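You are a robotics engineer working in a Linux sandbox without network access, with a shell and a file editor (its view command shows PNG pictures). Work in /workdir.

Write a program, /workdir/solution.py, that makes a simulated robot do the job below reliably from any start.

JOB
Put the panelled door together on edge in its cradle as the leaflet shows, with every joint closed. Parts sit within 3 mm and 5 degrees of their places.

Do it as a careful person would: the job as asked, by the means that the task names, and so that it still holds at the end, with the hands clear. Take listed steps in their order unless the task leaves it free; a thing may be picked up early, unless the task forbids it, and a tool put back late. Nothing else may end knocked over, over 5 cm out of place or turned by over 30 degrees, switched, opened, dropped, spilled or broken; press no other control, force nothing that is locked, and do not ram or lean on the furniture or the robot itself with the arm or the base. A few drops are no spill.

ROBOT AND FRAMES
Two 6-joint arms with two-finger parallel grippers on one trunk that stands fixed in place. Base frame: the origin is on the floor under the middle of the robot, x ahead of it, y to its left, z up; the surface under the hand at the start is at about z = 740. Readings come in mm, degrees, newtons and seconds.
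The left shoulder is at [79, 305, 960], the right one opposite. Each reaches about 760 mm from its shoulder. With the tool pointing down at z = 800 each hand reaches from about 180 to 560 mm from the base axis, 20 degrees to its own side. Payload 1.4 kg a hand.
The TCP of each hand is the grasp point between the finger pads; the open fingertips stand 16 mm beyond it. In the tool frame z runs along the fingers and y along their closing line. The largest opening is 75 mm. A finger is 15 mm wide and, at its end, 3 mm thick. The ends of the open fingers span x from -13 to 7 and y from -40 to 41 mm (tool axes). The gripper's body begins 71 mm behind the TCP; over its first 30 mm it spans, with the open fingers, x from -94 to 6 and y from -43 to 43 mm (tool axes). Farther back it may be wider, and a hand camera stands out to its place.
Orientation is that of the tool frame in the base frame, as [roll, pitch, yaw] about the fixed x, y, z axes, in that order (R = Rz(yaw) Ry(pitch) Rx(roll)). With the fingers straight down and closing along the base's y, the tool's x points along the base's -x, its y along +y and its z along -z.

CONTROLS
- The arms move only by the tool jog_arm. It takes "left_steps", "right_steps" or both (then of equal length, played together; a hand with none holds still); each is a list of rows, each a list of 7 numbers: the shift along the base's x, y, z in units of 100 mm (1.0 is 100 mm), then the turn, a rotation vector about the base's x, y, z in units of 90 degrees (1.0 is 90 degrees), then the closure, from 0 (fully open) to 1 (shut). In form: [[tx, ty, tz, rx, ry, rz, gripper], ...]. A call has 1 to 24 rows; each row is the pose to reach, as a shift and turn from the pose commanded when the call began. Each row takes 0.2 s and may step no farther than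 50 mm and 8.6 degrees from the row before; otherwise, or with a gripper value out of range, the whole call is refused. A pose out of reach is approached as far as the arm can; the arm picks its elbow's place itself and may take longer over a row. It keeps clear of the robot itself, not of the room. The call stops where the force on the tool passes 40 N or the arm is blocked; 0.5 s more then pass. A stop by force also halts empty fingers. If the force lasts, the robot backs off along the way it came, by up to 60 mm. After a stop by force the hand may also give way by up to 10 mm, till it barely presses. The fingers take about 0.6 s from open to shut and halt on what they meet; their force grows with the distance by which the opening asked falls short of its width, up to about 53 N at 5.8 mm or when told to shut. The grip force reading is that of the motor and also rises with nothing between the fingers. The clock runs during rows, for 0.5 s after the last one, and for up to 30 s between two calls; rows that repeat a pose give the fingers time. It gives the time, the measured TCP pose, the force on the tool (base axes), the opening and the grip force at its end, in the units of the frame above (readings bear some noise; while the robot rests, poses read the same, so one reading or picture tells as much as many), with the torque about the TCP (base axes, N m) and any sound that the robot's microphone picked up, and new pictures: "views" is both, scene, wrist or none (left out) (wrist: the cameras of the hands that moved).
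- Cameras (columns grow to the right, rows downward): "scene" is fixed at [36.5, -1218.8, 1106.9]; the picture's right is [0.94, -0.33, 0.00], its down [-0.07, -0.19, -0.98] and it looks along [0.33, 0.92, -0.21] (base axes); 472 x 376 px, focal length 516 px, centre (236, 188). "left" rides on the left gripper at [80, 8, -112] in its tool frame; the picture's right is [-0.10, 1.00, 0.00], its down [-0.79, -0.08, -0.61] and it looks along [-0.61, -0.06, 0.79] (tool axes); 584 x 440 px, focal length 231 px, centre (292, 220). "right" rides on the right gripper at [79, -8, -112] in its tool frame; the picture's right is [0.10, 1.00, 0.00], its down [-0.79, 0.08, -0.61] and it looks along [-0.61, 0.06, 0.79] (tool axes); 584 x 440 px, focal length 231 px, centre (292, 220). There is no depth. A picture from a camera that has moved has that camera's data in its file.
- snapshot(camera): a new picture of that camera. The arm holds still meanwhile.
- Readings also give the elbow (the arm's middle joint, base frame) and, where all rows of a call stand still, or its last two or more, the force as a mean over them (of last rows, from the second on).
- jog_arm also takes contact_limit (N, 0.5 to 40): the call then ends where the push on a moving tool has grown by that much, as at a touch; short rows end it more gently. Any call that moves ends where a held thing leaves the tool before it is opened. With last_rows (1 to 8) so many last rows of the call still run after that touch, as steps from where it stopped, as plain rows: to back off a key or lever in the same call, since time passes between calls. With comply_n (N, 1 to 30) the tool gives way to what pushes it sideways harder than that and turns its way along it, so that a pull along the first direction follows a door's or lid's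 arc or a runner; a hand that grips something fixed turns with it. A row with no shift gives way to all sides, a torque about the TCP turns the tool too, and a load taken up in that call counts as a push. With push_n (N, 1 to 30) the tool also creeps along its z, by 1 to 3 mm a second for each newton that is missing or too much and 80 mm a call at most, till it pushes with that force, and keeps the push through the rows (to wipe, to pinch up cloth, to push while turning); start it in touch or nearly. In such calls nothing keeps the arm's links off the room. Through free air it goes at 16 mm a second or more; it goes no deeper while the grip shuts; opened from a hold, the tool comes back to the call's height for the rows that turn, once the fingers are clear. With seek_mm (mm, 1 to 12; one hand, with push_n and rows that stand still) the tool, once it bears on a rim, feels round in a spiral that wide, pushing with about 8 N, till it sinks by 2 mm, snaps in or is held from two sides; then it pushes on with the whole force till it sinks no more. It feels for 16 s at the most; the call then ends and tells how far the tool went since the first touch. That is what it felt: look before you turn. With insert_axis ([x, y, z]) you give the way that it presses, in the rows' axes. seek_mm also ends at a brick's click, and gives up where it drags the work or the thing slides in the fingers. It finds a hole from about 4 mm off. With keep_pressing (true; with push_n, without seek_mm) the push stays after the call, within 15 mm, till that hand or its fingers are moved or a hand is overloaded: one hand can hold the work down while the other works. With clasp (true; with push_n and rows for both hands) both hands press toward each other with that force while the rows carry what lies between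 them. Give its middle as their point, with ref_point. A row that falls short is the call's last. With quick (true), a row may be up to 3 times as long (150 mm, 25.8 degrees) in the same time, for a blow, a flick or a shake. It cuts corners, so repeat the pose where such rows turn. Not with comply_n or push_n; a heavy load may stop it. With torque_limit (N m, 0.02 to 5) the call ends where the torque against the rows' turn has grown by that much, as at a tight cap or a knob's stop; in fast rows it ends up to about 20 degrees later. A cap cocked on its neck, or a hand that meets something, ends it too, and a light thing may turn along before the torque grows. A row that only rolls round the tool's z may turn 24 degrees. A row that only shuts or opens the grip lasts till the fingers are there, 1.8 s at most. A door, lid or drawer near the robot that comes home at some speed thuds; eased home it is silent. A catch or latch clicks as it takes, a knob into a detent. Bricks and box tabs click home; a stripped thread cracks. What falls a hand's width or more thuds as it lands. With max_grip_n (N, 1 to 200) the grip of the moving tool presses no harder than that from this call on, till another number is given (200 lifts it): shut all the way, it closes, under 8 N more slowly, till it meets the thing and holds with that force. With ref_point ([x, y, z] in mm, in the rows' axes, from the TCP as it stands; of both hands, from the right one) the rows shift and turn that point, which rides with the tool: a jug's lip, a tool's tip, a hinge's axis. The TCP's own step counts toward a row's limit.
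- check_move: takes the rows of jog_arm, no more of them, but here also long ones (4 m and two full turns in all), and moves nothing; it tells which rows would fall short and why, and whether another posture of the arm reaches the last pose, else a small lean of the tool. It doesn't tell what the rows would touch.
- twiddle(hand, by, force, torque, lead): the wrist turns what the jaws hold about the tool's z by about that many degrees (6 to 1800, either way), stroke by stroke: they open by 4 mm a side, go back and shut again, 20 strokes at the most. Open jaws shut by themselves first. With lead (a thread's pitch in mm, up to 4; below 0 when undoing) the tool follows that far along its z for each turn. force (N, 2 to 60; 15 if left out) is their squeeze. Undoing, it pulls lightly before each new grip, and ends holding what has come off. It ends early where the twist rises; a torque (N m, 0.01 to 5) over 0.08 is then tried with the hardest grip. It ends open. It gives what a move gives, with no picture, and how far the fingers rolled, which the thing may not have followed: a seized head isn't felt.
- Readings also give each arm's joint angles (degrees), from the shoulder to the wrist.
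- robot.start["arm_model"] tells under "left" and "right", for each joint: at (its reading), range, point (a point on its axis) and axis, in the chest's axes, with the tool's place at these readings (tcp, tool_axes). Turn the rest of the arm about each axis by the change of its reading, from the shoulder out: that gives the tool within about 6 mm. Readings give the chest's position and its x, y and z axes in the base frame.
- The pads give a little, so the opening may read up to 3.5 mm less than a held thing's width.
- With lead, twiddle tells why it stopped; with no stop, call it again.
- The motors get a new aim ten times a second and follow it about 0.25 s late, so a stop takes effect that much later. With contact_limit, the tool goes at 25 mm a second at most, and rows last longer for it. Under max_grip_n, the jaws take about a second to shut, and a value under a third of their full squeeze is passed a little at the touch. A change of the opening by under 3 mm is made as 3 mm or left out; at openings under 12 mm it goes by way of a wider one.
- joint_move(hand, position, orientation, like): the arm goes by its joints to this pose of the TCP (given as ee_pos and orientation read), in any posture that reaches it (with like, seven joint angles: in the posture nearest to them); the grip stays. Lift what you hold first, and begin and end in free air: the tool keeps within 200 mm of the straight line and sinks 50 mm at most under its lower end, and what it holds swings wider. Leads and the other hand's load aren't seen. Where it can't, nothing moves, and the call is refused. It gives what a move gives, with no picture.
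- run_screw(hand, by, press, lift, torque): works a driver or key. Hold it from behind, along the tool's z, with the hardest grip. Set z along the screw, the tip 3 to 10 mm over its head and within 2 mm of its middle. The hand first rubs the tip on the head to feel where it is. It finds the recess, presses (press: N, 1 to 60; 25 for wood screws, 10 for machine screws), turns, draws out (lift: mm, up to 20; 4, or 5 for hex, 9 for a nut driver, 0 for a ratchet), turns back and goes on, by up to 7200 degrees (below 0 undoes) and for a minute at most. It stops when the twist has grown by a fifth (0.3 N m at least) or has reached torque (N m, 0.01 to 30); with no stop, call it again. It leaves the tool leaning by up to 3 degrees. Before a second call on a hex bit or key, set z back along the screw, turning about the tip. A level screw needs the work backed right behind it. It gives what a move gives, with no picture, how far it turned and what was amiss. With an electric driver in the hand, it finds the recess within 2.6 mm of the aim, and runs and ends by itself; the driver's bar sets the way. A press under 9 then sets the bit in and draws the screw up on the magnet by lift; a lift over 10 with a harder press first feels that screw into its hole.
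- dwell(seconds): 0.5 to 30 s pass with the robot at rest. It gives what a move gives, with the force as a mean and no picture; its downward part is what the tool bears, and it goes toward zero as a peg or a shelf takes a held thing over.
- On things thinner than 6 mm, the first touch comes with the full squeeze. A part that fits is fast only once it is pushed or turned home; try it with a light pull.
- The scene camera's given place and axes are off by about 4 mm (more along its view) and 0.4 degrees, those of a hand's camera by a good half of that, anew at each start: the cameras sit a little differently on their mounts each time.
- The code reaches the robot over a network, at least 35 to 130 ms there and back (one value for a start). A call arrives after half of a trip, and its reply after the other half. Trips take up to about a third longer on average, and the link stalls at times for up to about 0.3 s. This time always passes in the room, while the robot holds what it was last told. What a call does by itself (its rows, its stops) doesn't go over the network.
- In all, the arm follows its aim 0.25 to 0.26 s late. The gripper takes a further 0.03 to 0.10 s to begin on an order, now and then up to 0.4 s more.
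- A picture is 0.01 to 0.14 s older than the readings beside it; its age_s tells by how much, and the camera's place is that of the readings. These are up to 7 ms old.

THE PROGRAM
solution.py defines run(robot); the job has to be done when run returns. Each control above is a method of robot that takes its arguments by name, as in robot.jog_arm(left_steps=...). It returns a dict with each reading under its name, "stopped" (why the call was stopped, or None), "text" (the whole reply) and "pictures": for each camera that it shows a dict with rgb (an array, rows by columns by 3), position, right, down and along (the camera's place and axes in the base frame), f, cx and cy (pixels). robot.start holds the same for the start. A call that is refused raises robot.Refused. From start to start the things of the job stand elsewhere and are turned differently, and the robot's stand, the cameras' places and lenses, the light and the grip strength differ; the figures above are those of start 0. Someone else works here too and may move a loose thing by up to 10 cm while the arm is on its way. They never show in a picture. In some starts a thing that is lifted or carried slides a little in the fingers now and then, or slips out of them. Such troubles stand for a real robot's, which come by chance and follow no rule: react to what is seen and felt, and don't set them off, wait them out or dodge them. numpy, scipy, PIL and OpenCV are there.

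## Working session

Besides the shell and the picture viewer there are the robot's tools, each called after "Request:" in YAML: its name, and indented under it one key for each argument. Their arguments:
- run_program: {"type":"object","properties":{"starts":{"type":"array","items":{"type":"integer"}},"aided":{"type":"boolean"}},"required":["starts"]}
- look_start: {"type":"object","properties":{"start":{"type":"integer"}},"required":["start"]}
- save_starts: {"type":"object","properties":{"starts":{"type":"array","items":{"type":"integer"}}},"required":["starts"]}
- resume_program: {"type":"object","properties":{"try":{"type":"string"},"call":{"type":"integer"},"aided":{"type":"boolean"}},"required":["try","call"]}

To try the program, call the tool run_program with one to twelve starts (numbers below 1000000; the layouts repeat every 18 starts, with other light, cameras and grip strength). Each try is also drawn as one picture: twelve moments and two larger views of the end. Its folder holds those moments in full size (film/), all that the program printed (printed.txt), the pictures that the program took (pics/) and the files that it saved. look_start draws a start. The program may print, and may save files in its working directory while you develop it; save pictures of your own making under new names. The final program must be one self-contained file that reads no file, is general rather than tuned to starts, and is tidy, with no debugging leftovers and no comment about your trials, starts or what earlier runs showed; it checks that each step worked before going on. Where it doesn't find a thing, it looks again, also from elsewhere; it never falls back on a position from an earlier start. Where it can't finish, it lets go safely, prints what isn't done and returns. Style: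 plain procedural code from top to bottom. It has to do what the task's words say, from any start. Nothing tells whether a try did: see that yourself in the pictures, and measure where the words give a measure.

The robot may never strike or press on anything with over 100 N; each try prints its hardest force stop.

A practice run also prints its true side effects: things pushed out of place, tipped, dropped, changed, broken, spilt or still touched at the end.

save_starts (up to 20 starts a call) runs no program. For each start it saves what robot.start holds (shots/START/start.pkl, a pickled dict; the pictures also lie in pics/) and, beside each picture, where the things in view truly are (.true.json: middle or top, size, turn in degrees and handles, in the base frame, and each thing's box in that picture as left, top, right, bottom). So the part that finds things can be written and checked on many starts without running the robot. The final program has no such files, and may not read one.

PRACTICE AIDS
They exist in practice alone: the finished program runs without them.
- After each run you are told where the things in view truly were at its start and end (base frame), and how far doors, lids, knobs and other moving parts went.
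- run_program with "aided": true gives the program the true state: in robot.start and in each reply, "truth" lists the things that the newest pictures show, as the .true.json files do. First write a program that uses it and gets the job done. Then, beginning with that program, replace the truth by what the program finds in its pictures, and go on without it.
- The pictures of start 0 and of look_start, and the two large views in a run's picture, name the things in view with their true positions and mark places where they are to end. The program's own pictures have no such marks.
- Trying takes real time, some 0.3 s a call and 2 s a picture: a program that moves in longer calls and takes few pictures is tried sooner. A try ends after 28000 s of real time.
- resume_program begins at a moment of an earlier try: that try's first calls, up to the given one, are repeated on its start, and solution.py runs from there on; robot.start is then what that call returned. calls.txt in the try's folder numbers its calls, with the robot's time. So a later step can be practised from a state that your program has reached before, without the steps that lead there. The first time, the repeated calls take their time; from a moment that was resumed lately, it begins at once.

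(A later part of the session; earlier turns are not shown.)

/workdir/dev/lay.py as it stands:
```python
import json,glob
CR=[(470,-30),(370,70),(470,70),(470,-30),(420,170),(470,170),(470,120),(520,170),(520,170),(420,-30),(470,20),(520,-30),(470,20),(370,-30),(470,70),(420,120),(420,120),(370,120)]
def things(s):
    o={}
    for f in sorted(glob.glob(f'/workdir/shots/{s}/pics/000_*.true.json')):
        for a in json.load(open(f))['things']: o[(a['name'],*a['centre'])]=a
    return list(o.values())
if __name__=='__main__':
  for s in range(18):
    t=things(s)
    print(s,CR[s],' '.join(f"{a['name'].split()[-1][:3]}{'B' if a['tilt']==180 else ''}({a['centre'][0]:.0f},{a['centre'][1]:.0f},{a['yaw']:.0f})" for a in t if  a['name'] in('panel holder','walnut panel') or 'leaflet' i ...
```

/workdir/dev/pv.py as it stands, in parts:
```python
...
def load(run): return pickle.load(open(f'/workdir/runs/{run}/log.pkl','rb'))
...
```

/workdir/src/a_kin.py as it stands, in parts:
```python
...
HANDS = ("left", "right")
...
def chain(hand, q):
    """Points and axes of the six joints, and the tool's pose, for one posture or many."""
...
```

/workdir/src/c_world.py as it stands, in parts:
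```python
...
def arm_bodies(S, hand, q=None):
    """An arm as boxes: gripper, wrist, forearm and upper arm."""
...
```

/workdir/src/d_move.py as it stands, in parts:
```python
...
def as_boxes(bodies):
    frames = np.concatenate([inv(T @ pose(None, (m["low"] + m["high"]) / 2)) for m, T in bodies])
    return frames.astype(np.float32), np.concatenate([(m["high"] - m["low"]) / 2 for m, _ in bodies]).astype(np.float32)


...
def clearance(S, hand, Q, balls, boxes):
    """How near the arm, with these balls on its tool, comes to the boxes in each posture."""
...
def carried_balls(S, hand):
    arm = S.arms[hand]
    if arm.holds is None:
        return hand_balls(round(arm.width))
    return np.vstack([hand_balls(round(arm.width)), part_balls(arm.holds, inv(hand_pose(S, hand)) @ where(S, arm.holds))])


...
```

```bash
cd /workdir; cat src/e_find.py
```

```text
# ---------------------------------------------------------------- finding things, and following them

CELL = 3.0
GRID = np.stack(np.meshgrid(np.arange(120, 840, CELL), np.arange(-600, 760, CELL), [TABLE]), -1)[:, :, 0]
POOR_FIT = {"cradle": 0.4, "bottom stile": 0.36, "top stile": 0.36, "rail": 0.28, "muntin": 0.28, "panel": 0.2,
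            "holder": 0.3, "leaflet": 0.15}
SHAPES = {  # stuff, height, width, length, yaws, least score, least quality, the things that have this footprint
    "cradle": ("wood", 12, 80, 340, range(-24, 25, 4), 0.45, 0.56, ("cradle",)),
    "stile": ("wood", 35, 20, 280, range(0, 180, 3), 0.55, 0.58, STILES),
    "holder": ("wood", 24, 96, 130, range(-90, 90, 6), 0.6, 0.42, ("holder",)),
    "stick": ("wood", 19, 34, 172, range(0, 180, 5), 0.68, 0.42, STICKS),
    "leaflet": ("paper", 40, 40, 420, range(-28, 29, 4), 0.45, 0.4, ("leaflet",)),
}
SURVEY = ((245, 430, 12, 5), (310, 330, 0, 30), (340, 130, -10, 42), (260, 150, -10, 6))


def blank_view(S, hand):
    arm = S.arms[hand]
    return {**arm.lens, "hand": hand, "mask": gripper_mask(hand, arm.width, arm.lens["shape"])}


def take_view(S, hand):
    """A new picture, with the arm's posture at that moment."""
    picture, arm = S.robot.snapshot(camera=hand)["pictures"][hand], S.arms[hand]
    arm.q = ik(hand, camera_pose(picture) @ inv(arm.mount))
    rgb = np.asarray(picture["rgb"], np.float32)
    return {**blank_view(S, hand), "rgb": rgb, "light": (rgb / 255) ** GAMMA}


def stuff_maps(S, view):
    """How much each pixel looks like wood and like paper, judged against the green table top."""
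    rgb = cv2.GaussianBlur(view["rgb"], (0, 0), 0.6)
    redness = (rgb[..., 0] - rgb[..., 1]) / (rgb.sum(-1) + 30)
    X = apply(inv(camera_state(S, view)[0]), GRID[40:-40:3, 35:-40:3])
    values, seen = sample(view, np.dstack([redness, rgb]), X)
    values = values[seen] if seen.sum() > 30 else np.dstack([redness, rgb]).reshape(-1, 4)
    red, _, _, blue = np.median(values[values[:, 0] <= np.percentile(values[:, 0], 55)], 0)
    wood = np.clip((redness - red) / max(-red, 0.03) / 0.35 - 1.6, 0, 1)
    paper = np.clip(rgb[..., 2] / blue / 0.25 - 5, 0, 1) * np.clip((rgb[..., 2] / (rgb[..., 0] + 1) - 0.66) / 0.08, 0, 1)
    paper = cv2.morphologyEx(paper * wood, cv2.MORPH_CLOSE, np.ones((9, 9), np.uint8))
    return {"wood": wood.astype(np.float32), "paper": paper.astype(np.float32)}


def footprints(S, view, stuff, height):
    """For each cell of the table, whether that stuff shows over it both low and high; a half where it is hidden."""
    if stuff not in view:
        view.update(stuff_maps(S, view))
    X = apply(inv(camera_state(S, view)[0]), GRID + np.multiply.outer((1, height), EZ)[:, None, None])
    values, seen = sample(view, view[stuff], X)
    cells = np.where(seen & (np.abs(X[..., :2]).max(-1) < 1.5 * X[..., 2]), values, np.float32(0.5)).min(0)
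    for name in [name for name, thing in S.things.items() if not thing.hand and name not in S.missing | {"leaflet"}]:
        model = MODELS[KINDS[name]]
        corners = np.stack(np.meshgrid(*zip(model["low"][0] - 3, model["high"][0] + 3)), -1).reshape(-1, 3)
        outline = (apply(where(S, name), corners) - GRID[0, 0])[:, :2] / CELL
        cv2.fillConvexPoly(cells, cv2.convexHull(np.round(outline).astype(np.int32)), 0)
    return cells


def rectangles(cells, width, length, yaws, shaded):
    """Poses on the table, best first, where a rectangle (width along x) is filled and its margins are free.

    With shaded, one long side may be filled too, since the thing hides the table there."""
    w, h = round(width / CELL), round(length / CELL)
    middle, found = np.array(cells.shape[1::-1]) / 2, []
    for yaw in yaws:
        R = rot(yaw * EZ)[:2, :2]
        size = (np.abs(R.T) @ middle * 2).astype(int) + (w, h)
        sums = cv2.integral(cv2.warpAffine(cells, np.c_[R, middle - R @ size / 2], tuple(size.tolist()), borderValue=0.5,
                                           flags=cv2.INTER_LINEAR | cv2.WARP_INVERSE_MAP), sdepth=cv2.CV_32F)

        def mean(x0, x1, y0, y1):
            a, b, c, d = (sums[y + 5:y - h - 6, x + 5:x - w - 6] for y in (y0, y1) for x in (x0, x1))
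            return (a + d - b - c) / ((x1 - x0) * (y1 - y0))

        sides, ends = (mean(-5, -1, 0, h), mean(w + 1, w + 5, 0, h)), (mean(0, w, -5, -1), mean(0, w, h + 1, h + 5))
        score = mean(0, w, 0, h) - (np.minimum(*sides) * 0.7 if shaded else sum(sides) * 0.45) - 0.35 * sum(ends)
        peaks = np.argwhere((score > 0.42) & (score == cv2.dilate(score, np.ones((9, 9), np.uint8))))[:20]
        found += [(score[i, j], yaw, GRID[0, 0, :2] + CELL * (middle + R @ ((j + 4.5 + w / 2, i + 4.5 + h / 2) - size / 2)))
                  for i, j in peaks]
    kept = []
    for score, yaw, place in sorted(found, key=lambda f: -f[0]):
        if all(np.any(np.abs(apply(inv(T), (*place, TABLE))[:2]) > (width / 2 + 10, length / 2)) for _, T in kept):
            kept.append((score, pose(rot(yaw * EZ), (*place, TABLE))))
    return kept[:4]


def groove_shade(S, view, name, face):
    """How much darker the middle line of a part's narrow face is than its flanks; NaN if the view doesn't tell."""
    model, C = MODELS[KINDS[name]], camera_state(S, view)[0]
    half, T = model["high"][0], inv(C) @ where(S, name)
    along = np.cross(EX, face)
    X = apply(T, face * half + np.linspace(-0.9, 0.9, 30)[:, None] * along * half + np.array([0, -6.6, 6.6])[:, None, None] * EX)
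    values, seen = sample(view, view["light"], X)
    uv = project(view, X)
    step = uv[0, -1] - uv[0, 0]
    apart = np.abs((uv[1] - uv[2]) @ (step[1], -step[0])) / np.linalg.norm(step)
    clear = cast(scene_from(S, view, C), X[0] / X[0, :, 2:])[0] > X[0, :, 2] - 1
    use = seen.all(0) & clear & (apart > 3.2)
    if use.sum() < 8:
        return np.nan
    shade = np.log(values[:, use].sum(-1) + 0.01)
    return np.median(np.minimum(shade[1], shade[2]) - shade[0])


def guess(S, view, places):
    """Fits things that a view shows near these poses. Gives the quality of the fit, and the state with them in it."""
    trial = SimpleNamespace(**{**vars(S), "things": {name: thing for name, thing in S.things.items() if name not in S.missing},
                               "x": S.x.copy(), "P": S.P.copy()})
    (first, T), *others = places.items()
    C, rows = camera_state(S, view)
    centre, ray = pose(None, T[:3, 3]), T[:3, 3] - C[:3, 3]
    rows = adjoint(inv(centre)) @ rows
    rows[:3] -= np.outer(ray / ray[2], rows[2])
    rows[3:5] = 0
    define(trial, first, T, (5, 5, 0.15, 0.1, 0.1, 3), adjoint(centre) @ rows)
    for name, T in others:
        define(trial, name, T, (0.7, 0.7, 0.2, 0.4, 0.4, 0.4), thing_state(trial, first)[1])
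    trial.x, trial.P, seen = fit(trial, view, list(places), 20)
    count = sum(n for n, _ in seen.values())
    return sum(n * quality for n, quality in seen.values()) / (count + 6), trial


def layouts(S, shape, name, T):
    """Poses of the things that make a footprint at T, turned as little as may be from how they were."""
    rest = {"stile": pose(None, 18 * EZ), "leaflet": pose(rot(30 * EY), -20 * EX),
            "stick": pose(rot(90 * EX) @ rot(90 * EZ), 10 * EZ)}.get(shape, pose())
    if name in S.things and (T @ rest)[:3, 1] @ where(S, name)[:3, 1] < 0:
        T = T @ pose(rot(180 * EZ))
    standing = {panel: T @ pose(None, (x, 0, 83)) for panel, x in zip(PANELS, (-26, 26)) if panel in S.in_holder}
    return {name: T @ rest, **(standing if shape == "holder" else {})}


def discover(S, view):
    """Searches a picture for the things that are missing."""
    for shape, (stuff, height, width, length, yaws, least_score, least_quality, names) in SHAPES.items():
        if not S.missing & set(names):
            continue
        for score, T in rectangles(footprints(S, view, stuff, height), width, length, yaws, shape in ("holder", "leaflet")):
            wanted = {KINDS[name]: name for name in names[::-1] if name in S.missing and score > least_score}
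            found = [(*guess(S, view, layouts(S, shape, name, T)), name) for name in wanted.values()]
            if shape == "stile":
                found = [(quality, trial, name) for quality, trial, name in found
                         if (groove_shade(trial, view, name, EZ) - 0.25) * (1 if name == "bottom stile" else -1) > 0]
            quality, trial, _ = max(found, key=lambda f: f[0], default=(0, None, None))
            if quality > least_quality:
                S.things, S.x, S.P = {**S.things, **trial.things}, trial.x, trial.P
                S.missing = S.missing - set(trial.things)


def look(S, hand):
    """Takes a picture, fits the known things to it and searches it for the missing ones.

    The view tells how well each thing was seen, and which were not where they should be."""
    view = take_view(S, hand)
    for name, thing in S.things.items():
        if thing.hand:
            loosen(S, name, (0.4, 0.05, 0.4, 0.15, 0.5, 0.15), hand_pose(S, thing.hand))
        else:
            loosen(S, name, (0.15, 0.15, 0.03, 0.02, 0.02, 0.05))
    view["seen"], view["lost"] = {}, {}
    for _ in range(3):
        names = [name for name in S.things if name not in S.missing and name not in view["lost"]]
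        x, P, seen = fit(S, view, names) if names else (S.x, S.P, {})
        lost = {name: count for name, (count, quality) in seen.items() if count > 14 and quality < POOR_FIT[KINDS[name]]}
        view["lost"].update(lost)
        if not lost:
            S.x, S.P, view["seen"] = x, P, seen
            break
    for name in STILES + STICKS + ("holder",):
        if view["lost"].get(name, 0) > 30 and name not in S.done and not S.things[name].hand:
            S.missing = S.missing | {name} | (S.in_holder if name == "holder" else set())
    discover(S, view)
    return view


def park(S, hand):
    travel(S, hand, solve(S, hand, tool((260, SIDE[hand] * 340, 1020), 0, 15)))


def survey(S):
    """Looks over the table with both hands till all things are found."""
    for hand in HANDS:
        park(S, hand)
    for shift in (0, 70, -30):
        for hand in HANDS:
            for x, y, yaw, tilt in SURVEY:
                T = tool((x + shift / 2, SIDE[hand] * (y + shift), 1015), SIDE[hand] * (yaw + shift / 4), tilt + abs(shift) / 8)
                travel(S, hand, solve(S, hand, T))
                look(S, hand)
            park(S, hand)
        if not S.missing:
            return
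    S.missing -= {"leaflet"}
    if S.missing:
        raise Trouble("I can't find the " + " and the ".join(sorted(S.missing)))


def viewpoints(S, hand, points, near, far, faces=None, avoid=()):
    """Postures from which the hand's camera sees these points, best first, with their costs."""
    arm, rng, n = S.arms[hand], np.random.default_rng(S.looks), 5000
    S.looks += 1
    R = Rot.from_euler("ZYZ", rng.uniform((-130, 75, -100), (130, 180, 100), (n, 3)), degrees=True).as_matrix()
    ray = np.c_[rng.uniform((-0.7, -0.75), (0.7, -0.2), (n, 2)), np.ones(n)]
    distance, centre = rng.uniform(near, far, n), points.mean(0)
    T = pose(R, centre - (R @ apply(arm.mount, ray * (distance / np.linalg.norm(ray, axis=1))[:, None])[..., None])[..., 0])
    Q = solve(S, hand, T)
    good = (leeway(Q) > 7) & (T[:, 2, 3] > TABLE + 50)
    if not good.any():
        return []
    Q, C, distance = Q[good], T[good] @ arm.mount, distance[good]
    view = blank_view(S, hand)
    X = apply(inv(C), points)
    seen = sample(view, np.zeros(view["mask"].shape, np.float32), X)[1] & (np.abs(X[..., :2]).max(-1) < X[..., 2])
    toward = (C[:, :3, 3] - centre) / distance[:, None]
    cost = distance / 70 + np.linalg.norm((Q - arm.q) * JOINT_WEIGHT, axis=1) / 70
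    if faces is not None:
        cost += 8 * (1 - (toward @ faces.T).max(1))
    boxes, balls, found = obstacles(S, hand, extra=avoid), carried_balls(S, hand), []
    order = np.argsort(cost + 8 * (1 - seen.mean(1)))[:300]
    room = np.concatenate([clearance(S, hand, Q[some], balls, boxes) for some in np.array_split(order, len(order) // 30 + 1)])
    for k in order[room > 30][:30]:
        clear = cast(scene_from(S, view, C[k]), X[k] / X[k, :, 2:])[0] > X[k, :, 2] - 4
        found.append((cost[k] + 8 * (1 - np.mean(seen[k] & clear)), hand, Q[k]))
    return sorted(found, key=lambda f: f[0])


def go_look(S, hands, points, near, far, faces=None, avoid=()):
    """Looks at the points with the hand that sees them best."""
    options = sorted((option for hand in hands for option in viewpoints(S, hand, points, near, far, faces, avoid)),
                     key=lambda option: option[0])
    for _, hand, q in options[:4]:
        try:
            travel(S, hand, q)
        except NoWay:
            continue
        return look(S, hand)
    raise NoWay("there is no place to look from")


def corners(S, name):
    model = MODELS[KINDS[name]]
    return apply(where(S, name), np.stack(np.meshgrid(*zip(model["low"][0], model["high"][0])), -1).reshape(-1, 3))


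def find_missing(S):
    """Looks for things that have been moved, first around their last places."""
    for near in (200, 280, 340):
        for name in sorted(S.missing - set(PANELS)):
            if name in S.missing:
                around = np.array([(x, y, 0) for x in (-70, 70) for y in (-70, 70)])
                go_look(S, HANDS, (corners(S, name)[:, None] + around).reshape(-1, 3), near, near + 120, EZ[None])
    if S.missing:
        survey(S)


def inspect(S, name):
    """Looks at a lying stick from the side to find its groove. Tells how much more it looks like a muntin than a rail."""
    for _ in range(5):
        find_missing(S)
        side = where(S, name)[:3, 1]
        view = go_look(S, HANDS, corners(S, name), 150, 260, 0.7 * np.array([EZ + side, EZ - side]))
        if name in view["lost"]:
            continue
        T, rows = thing_state(S, name)
        if (camera_state(S, view)[0][:3, 3] - T[:3, 3]) @ T[:3, 1] > 0:
            T = T @ FLIPS[1]
        bare = SimpleNamespace(**{**vars(S), "missing": set(STICKS)})
        (as_muntin, _), (as_rail, trial) = (guess(bare, view, {kind: T}) for kind in ("muntin", RAILS[0]))
        shade = groove_shade(trial, view, RAILS[0], -EY)
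        if max(as_muntin, as_rail) > 0.4 and np.isfinite(shade):
            define(S, name, T @ FLIPS[int(shade < 0.2)], (1, 1, 0, 0, 0, 0.3), rows)
            return as_muntin - as_rail + min(shade, 0.2)
    raise Trouble(f"I can't make out the {name}")


def swap(S, a, b):
    """Exchanges the names of two things."""
    order = np.arange(STATES)
    order[THING_AT[a]], order[THING_AT[b]] = THING_AT[b], THING_AT[a]
    S.x, S.P, S.things[a], S.things[b] = S.x[order], S.P[np.ix_(order, order)], S.things[b], S.things[a]


def sort_sticks(S):
    """Tells the muntin from the rails."""
    likeliest = max(STICKS, key=lambda name: inspect(S, name))
    find_missing(S)
    swap(S, likeliest, "muntin")
```

```bash
cd /workdir; cat src/g_work.py; cat dev/hook.py dev/watch.py dev/build.py; cat dev/ex6.py dev/ex7.py
```

```text
# ---------------------------------------------------------------- taking parts

SEATS = {"bottom stile": pose(None, (0, 0, 30)), "first rail": pose(None, (0, 122, 117)),
         "second rail": FLIPS[1] @ pose(None, (0, 122, 117)), "muntin": pose(None, (0, 0, 117)),
         "first panel": pose(None, (0, 60, 117)), "second panel": pose(None, (0, -60, 117)),
         "top stile": pose(None, (0, 0, 204))}


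def seat(S, name):
    return where(S, "cradle") @ SEATS[name]


def grip_of(S, name):
    """The pose of the tool that holds a part, in the part's frame."""
    return inv(where(S, name)) @ hand_pose(S, S.things[name].hand)


def close_on(S, name, hand, G):
    """Brings a hand to the pose G on a part and shuts it. Tells whether it has the part."""
    width, planned = GRIP_WIDTH[KINDS[name]], where(S, name)
    set_fingers(S, hand, width + 18)
    travel(S, hand, solve(S, hand, backed(planned @ G, 45)))
    for distance in (22, 0):
        look(S, hand)
        if name in S.missing or np.linalg.norm((where(S, name) - planned)[:3, 3]) > 14:
            return False
        settle(S, hand, backed(where(S, name) @ G, distance), 1.5)
    set_fingers(S, hand, 0)
    if abs(S.arms[hand].width - width + 1.5) < 4:
        return True
    set_fingers(S, hand, width + 18)
    glide(S, hand, backed(hand_pose(S, hand), 45))
    return False


def hold(S, name, hand, G, flip):
    """Notes that a part now lies between a hand's pads, and renames its sides by the flip."""
    T = hand_pose(S, hand)
    off = inv(T) @ where(S, name) @ G
    off = twist(np.r_[off[:3, 3], turn_of(off)] * (1, 0, 1, 0, 1, 0))
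    define(S, name, T @ off @ inv(G) @ flip, (2.5, 0.4, 2.5, 1, 1.5, 0.7), hand_state(S, hand)[1], hand, T)
    S.arms[hand].holds, S.in_holder = name, S.in_holder - {name}


def fetch(S, name):
    """Picks a part up, and gives the plan for it."""
    for _ in range(5):
        find_missing(S)
        plan = plan_part(S, name, seat(S, name))
        if plan is None:
            raise Trouble(f"no hand can bring the {name} to its place")
        hand = plan.taker
        park(S, OTHER[hand])
        if close_on(S, name, hand, plan.take):
            hold(S, name, hand, plan.take, plan.flip if plan.putter == hand else pose())
            glide(S, hand, shifted(hand_pose(S, hand), 30 * EZ))
            look(S, hand)
            return plan
    raise Trouble(f"I can't get hold of the {name}")


def hand_over(S, name, plan):
    giver, taker, G = plan.taker, plan.putter, plan.flip @ plan.put
    travel(S, giver, solve(S, giver, plan.place @ grip_of(S, name)))
    if not close_on(S, name, taker, G):
        raise Trouble(f"the {taker} hand didn't get the {name}")
    hold(S, name, taker, G, plan.flip)
    S.arms[giver].holds = None
    set_fingers(S, giver, GRIP_WIDTH[KINDS[name]] + 18)
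    glide(S, giver, backed(hand_pose(S, giver), 55))
    look(S, giver)
    park(S, giver)


# ---------------------------------------------------------------- mating parts

def place(S, name, T, within=1.0, point=(0, 0, 0)):
    """Brings a held part through free air to a pose."""
    grip = grip_of(S, name)
    settle(S, S.things[name].hand, T @ grip, within, apply(inv(grip), point))


def press(S, name, poses, force, point=(0, 0, 0)):
    """Leads a held part through poses while it pushes with a force at one of its points."""
    hand, grip = S.things[name].hand, grip_of(S, name)
    Q = postures(S, hand, [T @ grip for T in poses])
    torque = np.degrees(jacobian(hand, S.arms[hand].q, apply(where(S, name), point))[:3].T @ force) / 1000
    return send(S, hand, lead(S, hand, Q) + torque / STIFFNESS)


def leaning(goal, pivot, offset, lean):
    """A part's pose, turned about its pivot and shifted from its goal, both in the goal's axes."""
    return goal @ pose(rot(lean), np.add(pivot, offset)) @ pose(None, -np.asarray(pivot, float))


def slide(S, name, T, force=(0, 0, 0), steps=4):
    return press(S, name, [between(where(S, name), T, min(k / steps, 1)) for k in range(1, steps + 3)], np.array(force, float))


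def let_go(S, name):
    """Eases the push on a part, opens the fingers and draws the hand away."""
    hand, kind = S.things[name].hand, KINDS[name]
    arm = S.arms[hand]
    send(S, hand, [arm.q + arm.sag] * 2)
    T, rows = thing_state(S, name)
    define(S, name, T, 0.3, rows)
    arm.holds = None
    set_fingers(S, hand, GRIP_WIDTH[kind] + 14)
    T = hand_pose(S, hand)
    glide(S, hand, backed(T, 45) if name in STICKS else shifted(backed(T, 15), 30 * EZ))


import pickle as _pickle, copy as _copy, traceback as _tb
np.set_printoptions(precision=2,suppress=True,linewidth=200)
_LOG=[];_G=SimpleNamespace(out=None,calls=0,t=0,cpu0=0,S=None)
def P(*a):
    if _G.out is None: _G.out=open('out.txt','w')
    print(f'[{_G.calls}]',*a,file=_G.out,flush=True)
def _dump(S):
    d={k:v for k,v in vars(S).items() if k!='robot'}
    return _pickle.dumps(d)
class _Spy:
    def __init__(s,r): s.r=r;s.start=r.start;s.Refused=r.Refused
    def __getattr__(s,n):
        f=getattr(s.r,n)
        def g(**k):
            st=_dump(_G.S) if _G.S is not None else None
            r=f(**k);_G.calls+=1;_G.t=r.get('t',_G.t)
            if st is not None and not r.get('pictures'): st=_pickle.dumps({a:b for a,b in _pickle.loads(st).items() if a!='P'})
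            _LOG.append(dict(n=_G.calls,name=n,args=k,reply=r,S=st))
            if r.get('stopped'): P('STOPPED',r['stopped'])
            return r
        return g
def _mark(S,tag):
    P('MARK',tag,f't={_G.t} cpu={_time.process_time()-_G.cpu0:.0f} real={_time.monotonic()-_G.t0:.0f}')
    open(f'state_{_G.calls}.pkl','wb').write(_dump(S))
def _main(robot,f,limit,state=None):
    _watchdog(limit);_G.cpu0=_time.process_time();_G.t0=_time.monotonic()
    spy=_Spy(robot)
    if state is not None: _G.calls=state[0];S=SimpleNamespace(robot=spy,**_pickle.loads(state[1]))
    else: S=new_state(spy)
    _G.S=S
    try: f(S)
    except BaseException as e:
        P(_tb.format_exc());print('EXC',repr(e)[:200])
    _mark(S,'end')
    _pickle.dump(_LOG,open('log.pkl','wb'))
    _sig.alarm(0)
_look0=look
def look(S,hand):
    v=_look0(S,hand)
    P('look',hand,' '.join(f"{n[:3]}{n[-3:]}:{a}/{b:.2f}" for n,(a,b) in v['seen'].items()),'LOST '+','.join(v['lost']) if v['lost'] else '')
    _LOG[-1]['after']=_dump(S)
    return v
_move0=move
def move(S,hand,Q):
    _move0(S,hand,Q);a=S.arms[hand]
    if getattr(_G,'verbose',1): P('move',hand,len(Q),'err',Q[-1]-a.q,'sag',a.sag)
def rel(S,name,point=(0,0,0)):
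    T=inv(seat(S,name))@where(S,name)
    return f"{name} d={apply(T,point)-point} turn={turn_of(T)}"
def force(S,h):
    r=[l['reply'] for l in _LOG if l['name']!='snapshot'][-1]
    return f"F={np.array(r.get(h+'_mean force') or r[h+'_force'])} w={r[h+'_width']}"
def desc(o):
    T=o.goal@o.put;z=T[:3,2]
    return f"{o.taker[0]}{o.putter[0]} c{o.cost:.1f} p{o.put[1,3]:.0f},{o.put[2,3]:.0f} dir{np.degrees(np.arctan2(z[1],z[0])):.0f}/{np.degrees(np.arccos(-z[2])):.0f} h{o.height}"
import os as _os, threading as _th, time as _time, sys as _sys, signal as _sig
class _Timeout(BaseException): pass
def _watchdog(limit):
    def f():
        t0=_time.monotonic()
        e=_th.Event()
        while _time.monotonic()-t0<limit+40: e.wait(2)
        print('WATCHDOG kill',flush=True); _os._exit(3)
    _th.Thread(target=f,daemon=True).start()
    def g(*a): raise _Timeout()
    try:
        _sig.signal(_sig.SIGALRM,g); _sig.alarm(int(limit))
    except Exception as e: print('no alarm',e)
import sys,glob,base64,zlib
# build.py EXPERIMENT [RUN CALL]
src=''.join(open(f).read() for f in sorted(glob.glob('/workdir/src/*.py')))
if sys.argv[1]=='final': open('/workdir/solution.py','w').write(src);sys.exit()
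st='_STATE=None\n'
if len(sys.argv)>2:
    b=open(f'/workdir/runs/{sys.argv[2]}/state_{sys.argv[3]}.pkl','rb').read()
    st=f'import base64,zlib\n_STATE=({sys.argv[3]},zlib.decompress(base64.b64decode("{base64.b64encode(zlib.compress(b)).decode()}")))\n'
open('/workdir/solution.py','w').write(src+'\n'+open('/workdir/dev/watch.py').read()+open('/workdir/dev/hook.py').read()+st+open(f'/workdir/dev/{sys.argv[1]}.py').read())
def _ex(S):
    _G.verbose=0
    survey(S);_mark(S,'survey')
    sort_sticks(S);_mark(S,'sorted')
    for n in S.things: P(n,where(S,n)[:3,3],where(S,n)[:3,1])
    _G.verbose=1
    name='bottom stile';plan=fetch(S,name);P(desc(plan),force(S,plan.taker),grip_of(S,name)[:3,3]);h=plan.putter
    S.plan=plan;_mark(S,'fetched')
    travel(S,h,solve(S,h,shifted(seat(S,name),45*EZ)@grip_of(S,name)));look(S,h);P(rel(S,name))
    pts=apply(seat(S,name),[(x,y,z) for x in(-10,10) for y in(-140,-100,0,100,140) for z in(10,40)])
    av=[b for up in (0,30) for b in arm_bodies(S,h,solve(S,h,shifted(seat(S,name),up*EZ)@grip_of(S,name)))]
    go_look(S,[OTHER[h]],pts,170,330,None,av);P(rel(S,name))
    _mark(S,'hover')
    s,a=1,1;c=np.array([a*10,s*140,-18])
    def at(al,be,dx,dy,dz): return leaning(seat(S,name),c,(-a*dx+a*.5,-s*dy+s*.5,dz),(-s*be,a*al,0))
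    def show(t): 
        P(t,rel(S,name,c),force(S,h));look(S,h);look(S,OTHER[h]);P('   ',rel(S,name,c))
    place(S,name,at(14,2,4,6,28),1,c);show('hover')
    place(S,name,at(14,2,4,6,25),1,c);show('hover')
    def go(T,F,n=4): 
        A=where(S,name);press(S,name,[between(A,T,k/n) for k in range(1,n+1)]+[T,T],np.array(F,float))
    go(at(14,2,4,6,18),(0,0,0));show('low')
    go(at(14,2,4,-2,18),(0,s*2,0));show('end')
    go(at(14,0,4,-2,18),(0,s*2,0));show('level')
    go(at(14,0,-2,-1,17),(a*3,s*1,0));show('wall')
    go(at(0,0,-1,0,11),(a*2,0,-2),8);show('upright')
    go(at(0,0,0.5,0.5,-1),(0,0,-6),6);show('down')
def run(robot): _main(robot,_ex,400,_STATE)
def hover(S,name,plan,pts):
    h=plan.putter;kind=KINDS[name]
    travel(S,h,solve(S,h,shifted(seat(S,name),(DEPTH[kind]+22)*EZ)@grip_of(S,name)));look(S,h);P(rel(S,name))
    av=[b for up in (plan.height,DEPTH[kind]) for b in arm_bodies(S,h,solve(S,h,shifted(seat(S,name),up*EZ)@grip_of(S,name)))]
    go_look(S,[OTHER[h]],apply(seat(S,name),pts),140,300,None,av);P(rel(S,name))
def stick(S,name):
    plan=fetch(S,name);P(desc(plan),force(S,plan.taker),grip_of(S,name)[:3,3]);h=plan.putter
    S.plan=plan;_mark(S,'fetched')
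    if plan.taker!=h: hand_over(S,name,plan);_mark(S,'handed')
    hover(S,name,plan,[(x,y,z) for x in(-10,10) for y in(-18,18) for z in(-69,-30)]);_mark(S,'hover')
    c=np.array([0,0,-87.])
    def show(t): 
        P(t,rel(S,name,c),force(S,h));look(S,h);look(S,OTHER[h]);P('   ',rel(S,name,c))
    at=lambda dz:shifted(seat(S,name),dz*EZ)
    place(S,name,at(25),1,c);show('hover')
    place(S,name,at(21),.7,c);show('hover')
    slide(S,name,at(13),(0,0,-2));show('in')
    slide(S,name,at(-1),(0,0,-5));show('down')
    slide(S,name,at(-1),(0,0,-15));show('hard')
    let_go(S,name);S.done.append(name);look(S,h);look(S,OTHER[h]);P('free',rel(S,name,c));_mark(S,'done '+name)
def _ex(S):
    _G.verbose=0
    let_go(S,'bottom stile');S.done.append('bottom stile');look(S,'left');P(rel(S,'bottom stile'))
    for n in STICKS: stick(S,n)
def run(robot): _main(robot,_ex,500,_STATE)
```

```bash
cd /workdir; ls runs; cat runs/012*/out.txt | tail -40; cat dev/base.py dev/pv.py dev/t3.py; ls runs/012*/ runs/012*/film
```

```text
002_start1
003_start0
004_start13
004_start31
005_start13
005_start31
006_start2
007_start0
008_start19
008_start20
008_start22
008_start25
008_start27
008_start28
008_start29
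008_start31
008_start32
008_start35
009_start22
009_start28
009_start31
009_start35
010_start31
010_start35
011_start35
012_start35
013_start11
[77] look left cradle:117/0.83 botile:219/0.70 lealet:62/0.75 holder:35/0.50 firnel:78/0.45 secnel:103/0.47 
[77] bottom stile d=[0.09 2.36 0.49] turn=[0.01 0.18 0.06]
[81] look right cradle:206/0.61 botile:164/0.69 lealet:53/0.34 firail:103/0.92 secail:124/0.71 muntin:98/0.55 
[87] look right cradle:199/0.80 botile:144/0.68 firail:96/0.99 secail:105/0.70 muntin:92/0.59 LOST leaflet
[92] look right cradle:205/0.79 botile:154/0.68 lealet:46/0.31 firail:58/0.96 secail:114/0.70 muntin:108/0.55 
[92] rr c0.2 p0,-17 dir0/70 h0 F=[-0.41 -0.54 -3.34] w=35.6 [-12.03  -0.46 -16.76]
[92] MARK fetched t=129.8 cpu=1 real=10
[94] Traceback (most recent call last):
  File "solution.py", line 1338, in _main
    try: f(S)
         ~^^^
  File "solution.py", line 1388, in _ex
    for n in STICKS: stick(S,n)
                     ~~~~~^^^^^
  File "solution.py", line 1374, in stick
    hover(S,name,plan,[(x,y,z) for x in(-10,10) for y in(-18,18) for z in(-69,-30)]);_mark(S,'hover')
    ~~~~~^^^^^^^^^^^^^^^^^^^^^^^^^^^^^^^^^^^^^^^^^^^^^^^^^^^^^^^^^^^^^^^^^^^^^^^^^^^
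  File "solution.py", line 1367, in hover
    travel(S,h,solve(S,h,shifted(seat(S,name),(DEPTH[kind]+22)*EZ)@grip_of(S,name)));look(S,h);P(rel(S,name))
    ~~~~~~^^^^^^^^^^^^^^^^^^^^^^^^^^^^^^^^^^^^^^^^^^^^^^^^^^^^^^^^^^^^^^^^^^^^^^^^^^
  File "solution.py", line 709, in travel
    move(S, hand, Q[1:])
    ~~~~^^^^^^^^^^^^^^^^
  File "solution.py", line 1352, in move
    _move0(S,hand,Q);a=S.arms[hand]
    ~~~~~~^^^^^^^^^^
  File "solution.py", line 696, in move
    raise Trouble(f"the {hand} hand {stopped}")
<run_path>.Trouble: the right hand is out of reach

[94] MARK end t=136.7 cpu=1 real=14
import pickle,json,sys,time,glob,os
sys.path.insert(0,'/workdir/dev');from sheet import sheet
from lay import CR,things
for _f in sorted(glob.glob('/workdir/src/*.py')): exec(compile(open(_f).read(),_f,'exec'))
np.set_printoptions(precision=2,suppress=True,linewidth=200)
def truth_world(s,ts=None):
    W={'cradle':pose(None,(*CR[s%18],740))};n={'rail':0,'panel':0};A=rot(-90*EZ)
    for t in ts or things(s%18):
        R=rot(t['yaw']*EZ);c=t['centre']
        if t['name']=='ash stile': W['top stile' if t['tilt']>90 else 'bottom stile']=pose(R@A,c)
        if t['name']=='ash muntin': W['muntin']=pose(R@rot(90*EX)@A,c)
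        if t['name']=='ash rail':
            T=pose(R@rot(90*EX)@A,c)
            if T[1,1]<0: T=T@pose(rot(180*EZ))
            W[('first','second')[n['rail']]+' rail']=T;n['rail']+=1
        if t['name']=='walnut panel': W[('first','second')[n['panel']]+' panel']=pose(R@A,c);n['panel']+=1
    if 'second panel' in W:
        a,b=W['first panel'],W['second panel'];W['holder']=pose(a[:3,:3],(*(a[:2,3]+b[:2,3])/2,740))
    return W
def overlay(S,view,names=None,s=2,gam=.8):
    C=camera_state(S,view)[0];order=list(S.things)
    ed=visible_edges(view,scene_from(S,view,C),[order.index(n) for n in names or order],4)
    im=cv2.resize((255*(view['rgb']/255)**gam).astype('u1'),None,fx=s,fy=s,interpolation=cv2.INTER_CUBIC)
    if len(ed['uv']):
        pl,st=edge_profiles(view,ed,4);q=nearest_edges(pl,st,.9)[1][:,(pl.shape[1]-1)//2]
        for uv,k in zip(ed['uv'],q): cv2.circle(im,tuple(np.round(((uv+.5)*s-.5)*16).astype(int)),12,(0,255,255) if k>.3 else (255,0,0),-1,cv2.LINE_AA,4)
    return np.ascontiguousarray(im[::-1,::-1])
# pv.py RUN call,call,... [cols] [scale] [crop u0,v0,u1,v1 in upright picture] : pictures with overlay
exec(open('/workdir/dev/base.py').read())
def load(run): return pickle.load(open(f'/workdir/runs/{run}/log.pkl','rb'))
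def state(l,key='after'):
    S=SimpleNamespace(**pickle.loads(l.get(key) or l['S']))
    S.robot=SimpleNamespace(start={'pictures':l['reply']['pictures']},snapshot=lambda camera:l['reply'])
    return S,take_view(S,l['args']['camera'])
if __name__=='__main__':
    L={l['n']:l for l in load(sys.argv[1])};ims=[];sc=float(sys.argv[4]) if len(sys.argv)>4 else 1
    for k in sys.argv[2].split(','):
        raw=k.endswith('r');l=L[int(k.rstrip('r'))];S,v=state(l)
        im=overlay(S,v,s=sc) if not raw else np.ascontiguousarray(cv2.resize((255*(v['rgb']/255)**.8).astype('u1'),None,fx=sc,fy=sc,interpolation=cv2.INTER_CUBIC)[::-1,::-1])
        if len(sys.argv)>5: a,b,c,d=[int(float(t)*sc) for t in sys.argv[5].split(',')];im=np.ascontiguousarray(im[b:d,a:c])
        cv2.putText(im,k,(5,20),0,.7,(255,255,0),2);ims.append(im)
    sheet(ims,int(sys.argv[3]) if len(sys.argv)>3 else 3,'/workdir/dev/s.png')
exec(open('/workdir/dev/base.py').read())
def world(s):
    st=pickle.load(open(f'/workdir/shots/{s}/start.pkl','rb'));W=truth_world(s)
    S=new_state(SimpleNamespace(start=st));take_readings(S,st)
    for n,T in W.items(): define(S,n,T,(.5,.5,.2,.2,.2,.4))
    A=apply(W['bottom stile'],[(0,140,0),(0,-140,0)])
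    x=max(CR[s][0]+280,*[p[0]+40 for p in A if abs(p[1]-CR[s][1]-40)<230],0)
    define(S,'leaflet',pose(rot(30*EY),(x,CR[s][1]+60,740)),(1,1,.2,.2,.2,.4))
    return S
TURN={9:(-16,0),10:(16,0),11:(20,0),14:(-22,30),3:(-8,0)}
def desc(o):
    if not o: return '----NONE----'
    T=o.goal@o.put;z=T[:3,2]
    return f"{o.taker[0]}{o.putter[0] if o.putter!=o.taker else ''} c{o.cost:.1f} p{o.put[1,3]:.0f},{o.put[2,3]:.0f} dir{np.degrees(np.arctan2(z[1],z[0])):.0f}/{np.degrees(np.arccos(-z[2])):.0f}{'u' if T[2,0]>.01 else ''} h{o.height}"+(f' z{o.place[2,3]:.0f}' if o.putter!=o.taker else '')
if __name__=='__main__':
  for s in range(18):
    S=world(s);c=where(S,'cradle');o=[];t=time.time()
    def do(n,goal,ns=None):
        b=[plan_part(S,m,goal) for m in ns or [n]];o.append(n[:3]+n[-3:]+': '+' / '.join(map(desc,b)));define(S,n,goal,.1)
    do('bottom stile',c@pose(None,(0,0,30)))
    do('first rail',c@pose(None,(0,122,117)))
    do('second rail',c@pose(rot(180*EZ),(0,-122,117)))
    do('muntin',c@pose(None,(0,0,117)))
    if s in TURN:
        p=where(S,'holder')[:3,3]
        for n in('first panel','second panel','holder'): define(S,n,shifted(turned(where(S,n),TURN[s][0]*EZ,p),-TURN[s][1]*EX),.1)
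    do('first panel',c@pose(None,(0,60,117)))
    do('second panel',c@pose(None,(0,-60,117)))
    do('top stile',c@pose(None,(0,0,204)))
    print(s,CR[s],f'{time.time()-t:.1f}s',' | '.join(o),flush=True)
runs/012_start35/:
calls.txt
film
film.png
log.pkl
out.txt
pics
printed.txt
solution.py
state_92.pkl
state_94.pkl

runs/012_start35/film:
00_101s.png
01_101s.png
02_110s.png
03_110s.png
04_117s.png
05_117s.png
06_123s.png
07_123s.png
08_134s.png
09_134s.png
10_137s.png
11_137s.png
```

View /workdir/start0/pics/000_scene.png

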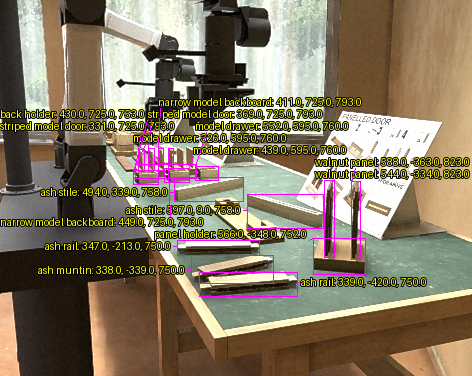

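View /workdir/runs/012_start35/film.png

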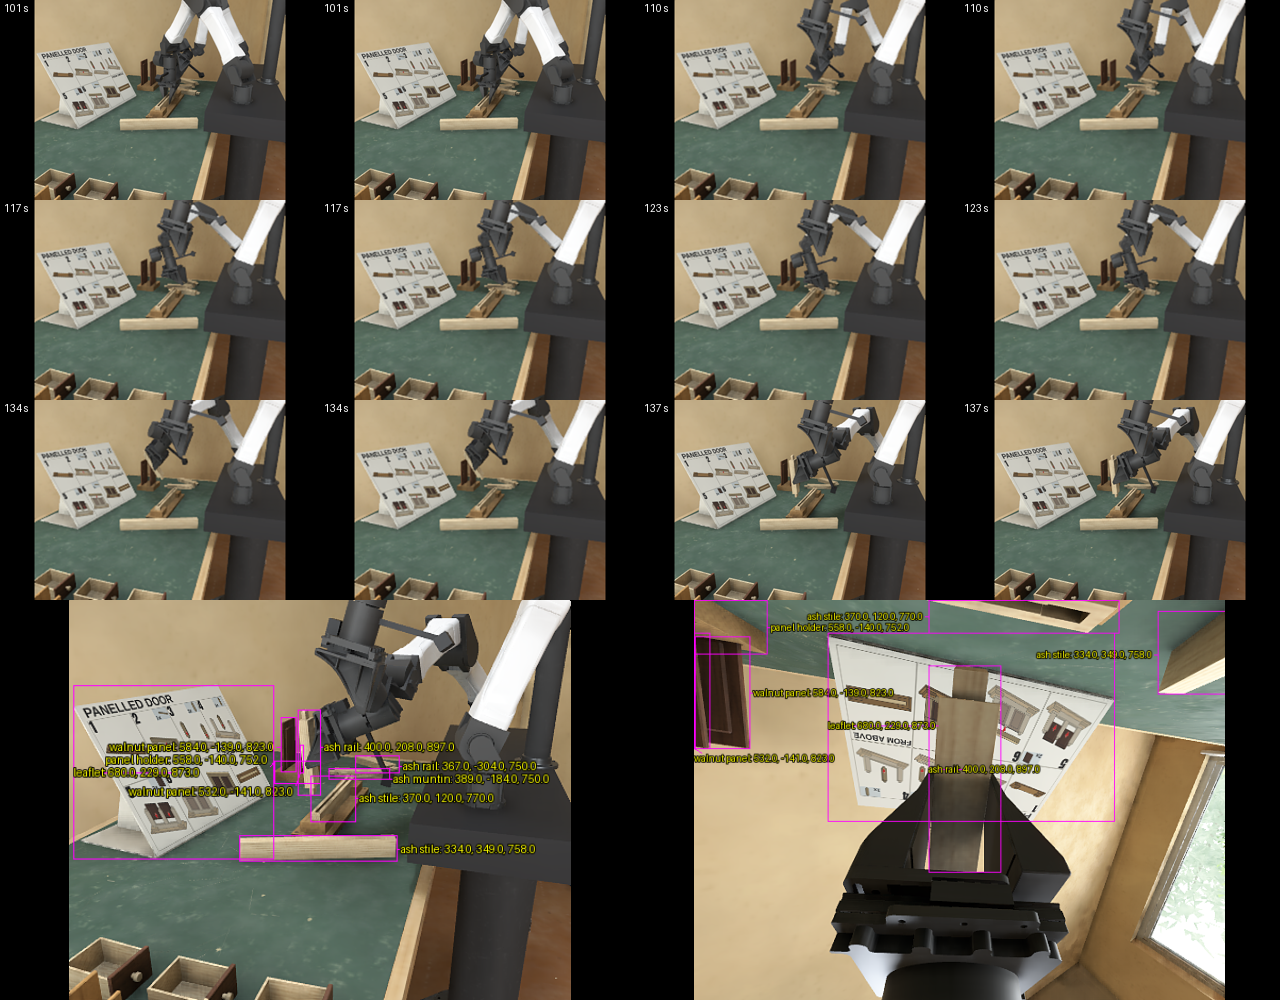

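```bash
cd /workdir; cat > dev/t11.py <<'E'
exec(open('/workdir/dev/base.py').read())
L=pickle.load(open('runs/012_start35/log.pkl','rb'))
l=L[-1];print(l['reply']['text']);S=SimpleNamespace(**pickle.loads(open('runs/012_start35/state_94.pkl','rb').read()))
for h in HANDS:
    print(h,S.arms[h].q);print(chain(h,S.arms[h].q)[0],chain(h,S.arms[h].q)[2])
h='right'
for k,b in enumerate(arm_bodies(S,'left')):
    print(k,clearance(S,h,S.arms[h].q,carried_balls(S,h),as_boxes([b])))
print(np.array(l['args']['right_steps']))
E
python3 dev/t11.py; python3 dev/t3.py
```

```text
t: 136.7
left_ee_pos: [257.9, 331.4, 1018.5]
left_orientation: [-177.3, 15.2, -179.6]
left_force: [1.0, -0.1, 0.6]
left_torque: [0.07, -0.07, -0.05]
left_width: 33.8
left_finger_force: 0.0
left_joint angles: [-11.2, -18.7, 0.0, 110.6, 73.7, 84.6, -10.5]
left_elbow: [-3.9, 287.1, 1210.1]
right_ee_pos: [389.5, 206.4, 883.5]
right_orientation: [-169.2, 63.8, -168.2]
right_force: [-2.4, -10.6, -1.0]
right_torque: [-0.1, 0.12, 0.06]
right_width: 35.6
right_finger_force: 55.2
right_joint angles: [68.8, 62.1, 0.0, 48.2, 32.9, 147.2, 43.1]
right_elbow: [152.1, -64.1, 1082.9]
right hand out of reach, approached as far as the arm can: row 11 (row 11: the arm would meet the other arm; short by 23.0 mm and 2.0 degrees)
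right joints allow a turn about the tool's z of: [70.0, 0.0]
chest position: [-0.1, -0.0, 960.0]
chest axes: [[1.0, 0.0, 0.0], [0.0, 1.0, 0.0], [0.0, 0.0, 1.0]]
left [-11.28 -18.71 110.58  73.68  84.51 -10.54]
[[  60.    300.    960.  ]
 [  79.61  303.91  960.  ]
 [  -3.42  287.36 1210.05]
 [ 238.65  335.62 1262.  ]
 [ 256.75  339.23 1190.34]
 [ 256.75  339.23 1190.34]] [[  -0.96    0.01    0.26  257.9 ]
 [  -0.01    1.     -0.05  331.4 ]
 [  -0.26   -0.05   -0.96 1018.5 ]
 [   0.      0.      0.      1.  ]]
right [ 68.75  62.12  48.25  32.9  147.24  43.15]
[[  60.   -300.    960.  ]
 [  67.25 -281.36  960.  ]
 [ 151.82  -63.87 1083.46]
 [ 242.63  169.66 1054.41]
 [ 258.67  210.9   995.1 ]
 [ 258.67  210.9   995.1 ]] [[ -0.43  -0.04   0.9  389.5 ]
 [ -0.09   1.    -0.   206.4 ]
 [ -0.9   -0.08  -0.43 883.5 ]
 [  0.     0.     0.     1.  ]]
0 [53.52]
1 [102.62]
2 [150.68]
3 [91.04]
[[ 0.08  0.09  0.19 -0.   -0.06 -0.01  1.  ]
 [ 0.08  0.09  0.19 -0.   -0.06 -0.01  1.  ]
 [ 0.03  0.36 -0.04 -0.01 -0.07  0.01  1.  ]
 [-0.02  0.64 -0.07 -0.   -0.1   0.03  1.  ]
 [-0.1   0.92 -0.1   0.01 -0.13  0.04  1.  ]
 [-0.2   1.19 -0.13  0.02 -0.15  0.06  1.  ]
 [-0.32  1.46 -0.16  0.03 -0.17  0.08  1.  ]
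 [-0.46  1.72 -0.2   0.05 -0.2   0.09  1.  ]
 [-0.62  1.97 -0.23  0.07 -0.22  0.11  1.  ]
 [-0.8   2.2  -0.27  0.09 -0.24  0.13  1.  ]
 [-1.    2.43 -0.3   0.11 -0.26  0.14  1.  ]
 [-1.21  2.64 -0.34  0.13 -0.28  0.15  1.  ]
 [-1.21  2.64 -0.34  0.13 -0.28  0.15  1.  ]
 [-1.21  2.64 -0.34  0.13 -0.28  0.15  1.  ]
 [-1.21  2.64 -0.34  0.13 -0.28  0.15  1.  ]]
0 (470, -30) 1.6s botile: l c2.3 p0,10 dir-90/40 h0 | firail: r c0.2 p0,-17 dir0/70 h0 | secail: rl c5.0 p-0,-31 dir-0/75 h0 z1096 | muntin: r c0.2 p0,-17 dir0/70 h0 | firnel: r c1.4 p16,54 dir90/60 h12 | secnel: r c1.0 p0,54 dir90/60 h12 | topile: l c1.8 p0,3 dir-90/35 h0
1 (370, 70) 1.9s botile: l c0.1 p0,3 dir-90/0 h0 | firail: r c0.2 p0,-17 dir0/70 h0 | secail: rl c5.7 p-0,25 dir-0/70 h0 z1198 | muntin: r c0.2 p0,-17 dir0/70 h0 | firnel: r c2.6 p32,54 dir90/50 h36 | secnel: r c0.3 p0,54 dir90/40 h0 | topile: l c0.8 p0,3 dir-90/15 h0
2 (470, 70) 3.0s botile: l c0.1 p0,3 dir-90/0 h0 | firail: r c0.2 p0,-17 dir0/70 h0 | secail: rl c5.8 p-0,25 dir-0/65 h0 z1119 | muntin: r c0.2 p0,-17 dir0/70 h0 | firnel: rl c6.0 p0,54 dir-90/70 h24 z1171 | secnel: r c1.4 p0,54 dir90/60 h12 | topile: l c1.5 p0,3 dir-90/35 h0
3 (470, -30) 1.6s botile: l c1.8 p0,10 dir-90/30 h0 | firail: r c0.4 p0,-17 dir0/75 h0 | secail: rl c5.7 p-0,25 dir-0/70 h0 z1198 | muntin: r c0.5 p0,-17 dir0/75 h0 | firnel: r c1.4 p16,54 dir90/60 h12 | secnel: r c1.6 p0,54 dir90/70 h24 | topile: l c1.8 p0,3 dir-90/35 h0
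4 (420, 170) 2.1s botile: l c0.1 p0,3 dir-90/0 h0 | firail: l c4.8 p0,-31 dir0/70 h0 | secail: rl c5.8 p-0,25 dir-0/65 h0 z1119 | muntin: r c0.2 p0,-17 dir0/70 h0 | firnel: r c6.6 p0,54 dir90/90 h48 | secnel: r c0.9 p0,54 dir90/50 h0 | topile: l c0.9 p0,3 dir-90/10u h0
5 (470, 170) 2.7s botile: l c2.1 p0,10 dir-90/40 h0 | firail: l c4.3 p0,-45 dir0/70 h0 | secail: rl c5.7 p-0,25 dir-0/70 h0 z1198 | muntin: r c0.3 p0,-17 dir0/70 h0 | firnel: r c6.1 p0,54 dir90/90 h48 | secnel: r c1.4 p-16,54 dir90/60 h12 | topile: l c2.0 p0,3 dir-90/35 h0
6 (470, 120) 1.9s botile: l c1.3 p0,10 dir-90/20 h0 | firail: r c0.7 p0,-17 dir0/80 h0 | secail: rl c5.2 p-0,-31 dir-0/75 h0 z1096 | muntin: r c0.4 p0,-17 dir0/75 h0 | firnel: lr c8.4 p0,54 dir90/90 h48 z1112 | secnel: r c1.9 p0,54 dir90/70 h24 | topile: l c1.6 p0,3 dir-90/35 h0
7 (520, 170) 4.1s botile: l c0.1 p0,3 dir-90/0 h0 | firail: rl c6.0 p0,11 dir0/60 h0 z1230 | secail: rl c5.7 p-0,25 dir-0/70 h0 z1198 | muntin: r c0.7 p0,-17 dir0/80 h0 | firnel: ----NONE---- | secnel: lr c6.1 p-32,54 dir90/70 h24 z1017 | topile: l c7.3 p18,3 dir-90/50 h0
8 (520, 170) 2.9s botile: l c0.1 p0,3 dir-90/0 h0 | firail: rl c7.6 p0,53 dir0/65 h0 z1230 | secail: rl c5.7 p-0,25 dir-0/70 h0 z1198 | muntin: r c0.5 p0,-17 dir0/75 h0 | firnel: r c4.7 p0,38 dir90/90 h72 | secnel: r c2.1 p-16,54 dir90/80 h24 | topile: l c7.3 p18,3 dir-90/50 h0
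9 (420, -30) 1.3s botile: l c0.5 p0,3 dir-90/0 h0 | firail: r c0.2 p0,-17 dir0/70 h0 | secail: rl c5.6 p-0,-31 dir-0/75 h0 z1096 | muntin: r c0.2 p0,-17 dir0/70 h0 | firnel: r c0.8 p16,54 dir90/50 h0 | secnel: r c0.5 p0,54 dir90/50 h0 | topile: l c1.3 p0,3 dir-90/30 h0
10 (470, 20) 3.6s botile: l c0.7 p0,10 dir-90/5 h0 | firail: r c0.4 p0,-17 dir0/75 h0 | secail: rl c5.7 p-0,25 dir-0/70 h0 z1198 | muntin: r c0.2 p0,-17 dir0/70 h0 | firnel: rl c5.3 p-16,54 dir-90/60 h12 z1022 | secnel: ----NONE---- | topile: l c1.5 p0,3 dir-90/35 h0
11 (520, -30) 2.7s botile: r c1.3 p0,10 dir90/20 h0 | firail: r c0.2 p0,-17 dir0/70 h0 | secail: rl c5.7 p-0,25 dir-0/70 h0 z1198 | muntin: r c0.4 p0,-17 dir0/75 h0 | firnel: rl c5.7 p0,54 dir-90/70 h24 z1169 | secnel: r c1.6 p0,54 dir90/70 h24 | topile: l c2.9 p18,3 dir-90/50 h0
12 (470, 20) 1.4s botile: l c0.7 p0,10 dir-90/5 h0 | firail: r c0.2 p0,-17 dir0/70 h0 | secail: rl c5.7 p-0,25 dir-0/70 h0 z1198 | muntin: r c0.2 p0,-17 dir0/70 h0 | firnel: r c1.4 p16,54 dir90/60 h12 | secnel: r c1.4 p-16,54 dir90/60 h12 | topile: l c1.5 p0,3 dir-90/35 h0
13 (370, -30) 3.3s botile: l c0.1 p0,3 dir-90/0 h0 | firail: r c0.2 p0,-17 dir0/70 h0 | secail: rl c5.0 p-0,-31 dir-0/75 h0 z1096 | muntin: r c0.2 p0,-17 dir0/70 h0 | firnel: rl c4.0 p0,54 dir-90/50 h0 z1091 | secnel: r c0.4 p0,54 dir90/50 h0 | topile: l c1.0 p0,3 dir-90/20 h0
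14 (470, 70) 2.7s botile: l c0.1 p0,3 dir-90/0 h0 | firail: r c0.2 p0,-17 dir0/70 h0 | secail: rl c5.7 p-0,25 dir-0/70 h0 z1198 | muntin: r c0.2 p0,-17 dir0/70 h0 | firnel: r c4.4 p0,54 dir90/90 h48 | secnel: r c1.6 p0,54 dir90/70 h24 | topile: l c1.5 p0,3 dir-90/35 h0
15 (420, 120) 1.4s botile: l c0.1 p0,3 dir-90/0 h0 | firail: r c0.4 p0,-17 dir0/75 h0 | secail: rl c5.6 p-0,-31 dir-0/75 h0 z1096 | muntin: r c0.4 p0,-17 dir0/75 h0 | firnel: r c3.7 p0,54 dir90/60 h72 | secnel: r c0.4 p0,54 dir90/50 h0 | topile: l c1.1 p0,3 dir-90/20 h0
16 (420, 120) 3.7s botile: l c0.1 p0,3 dir-90/0 h0 | firail: r c0.4 p0,-17 dir0/75 h0 | secail: rl c5.7 p-0,25 dir-0/70 h0 z1198 | muntin: r c0.2 p0,-17 dir0/70 h0 | firnel: l c4.4 p-32,54 dir-90/60 h36 | secnel: lr c4.7 p0,54 dir90/50 h0 z1159 | topile: l c1.1 p0,3 dir-90/20 h0
17 (370, 120) 2.8s botile: l c0.1 p0,3 dir-90/0 h0 | firail: r c0.2 p0,-17 dir0/70 h0 | secail: rl c5.6 p-0,-31 dir-0/75 h0 z1096 | muntin: r c0.4 p0,-17 dir0/75 h0 | firnel: r c1.4 p16,54 dir90/60 h12 | secnel: lr c4.2 p0,54 dir90/40 h0 z1136 | topile: l c0.8 p0,3 dir-90/15 h0
```

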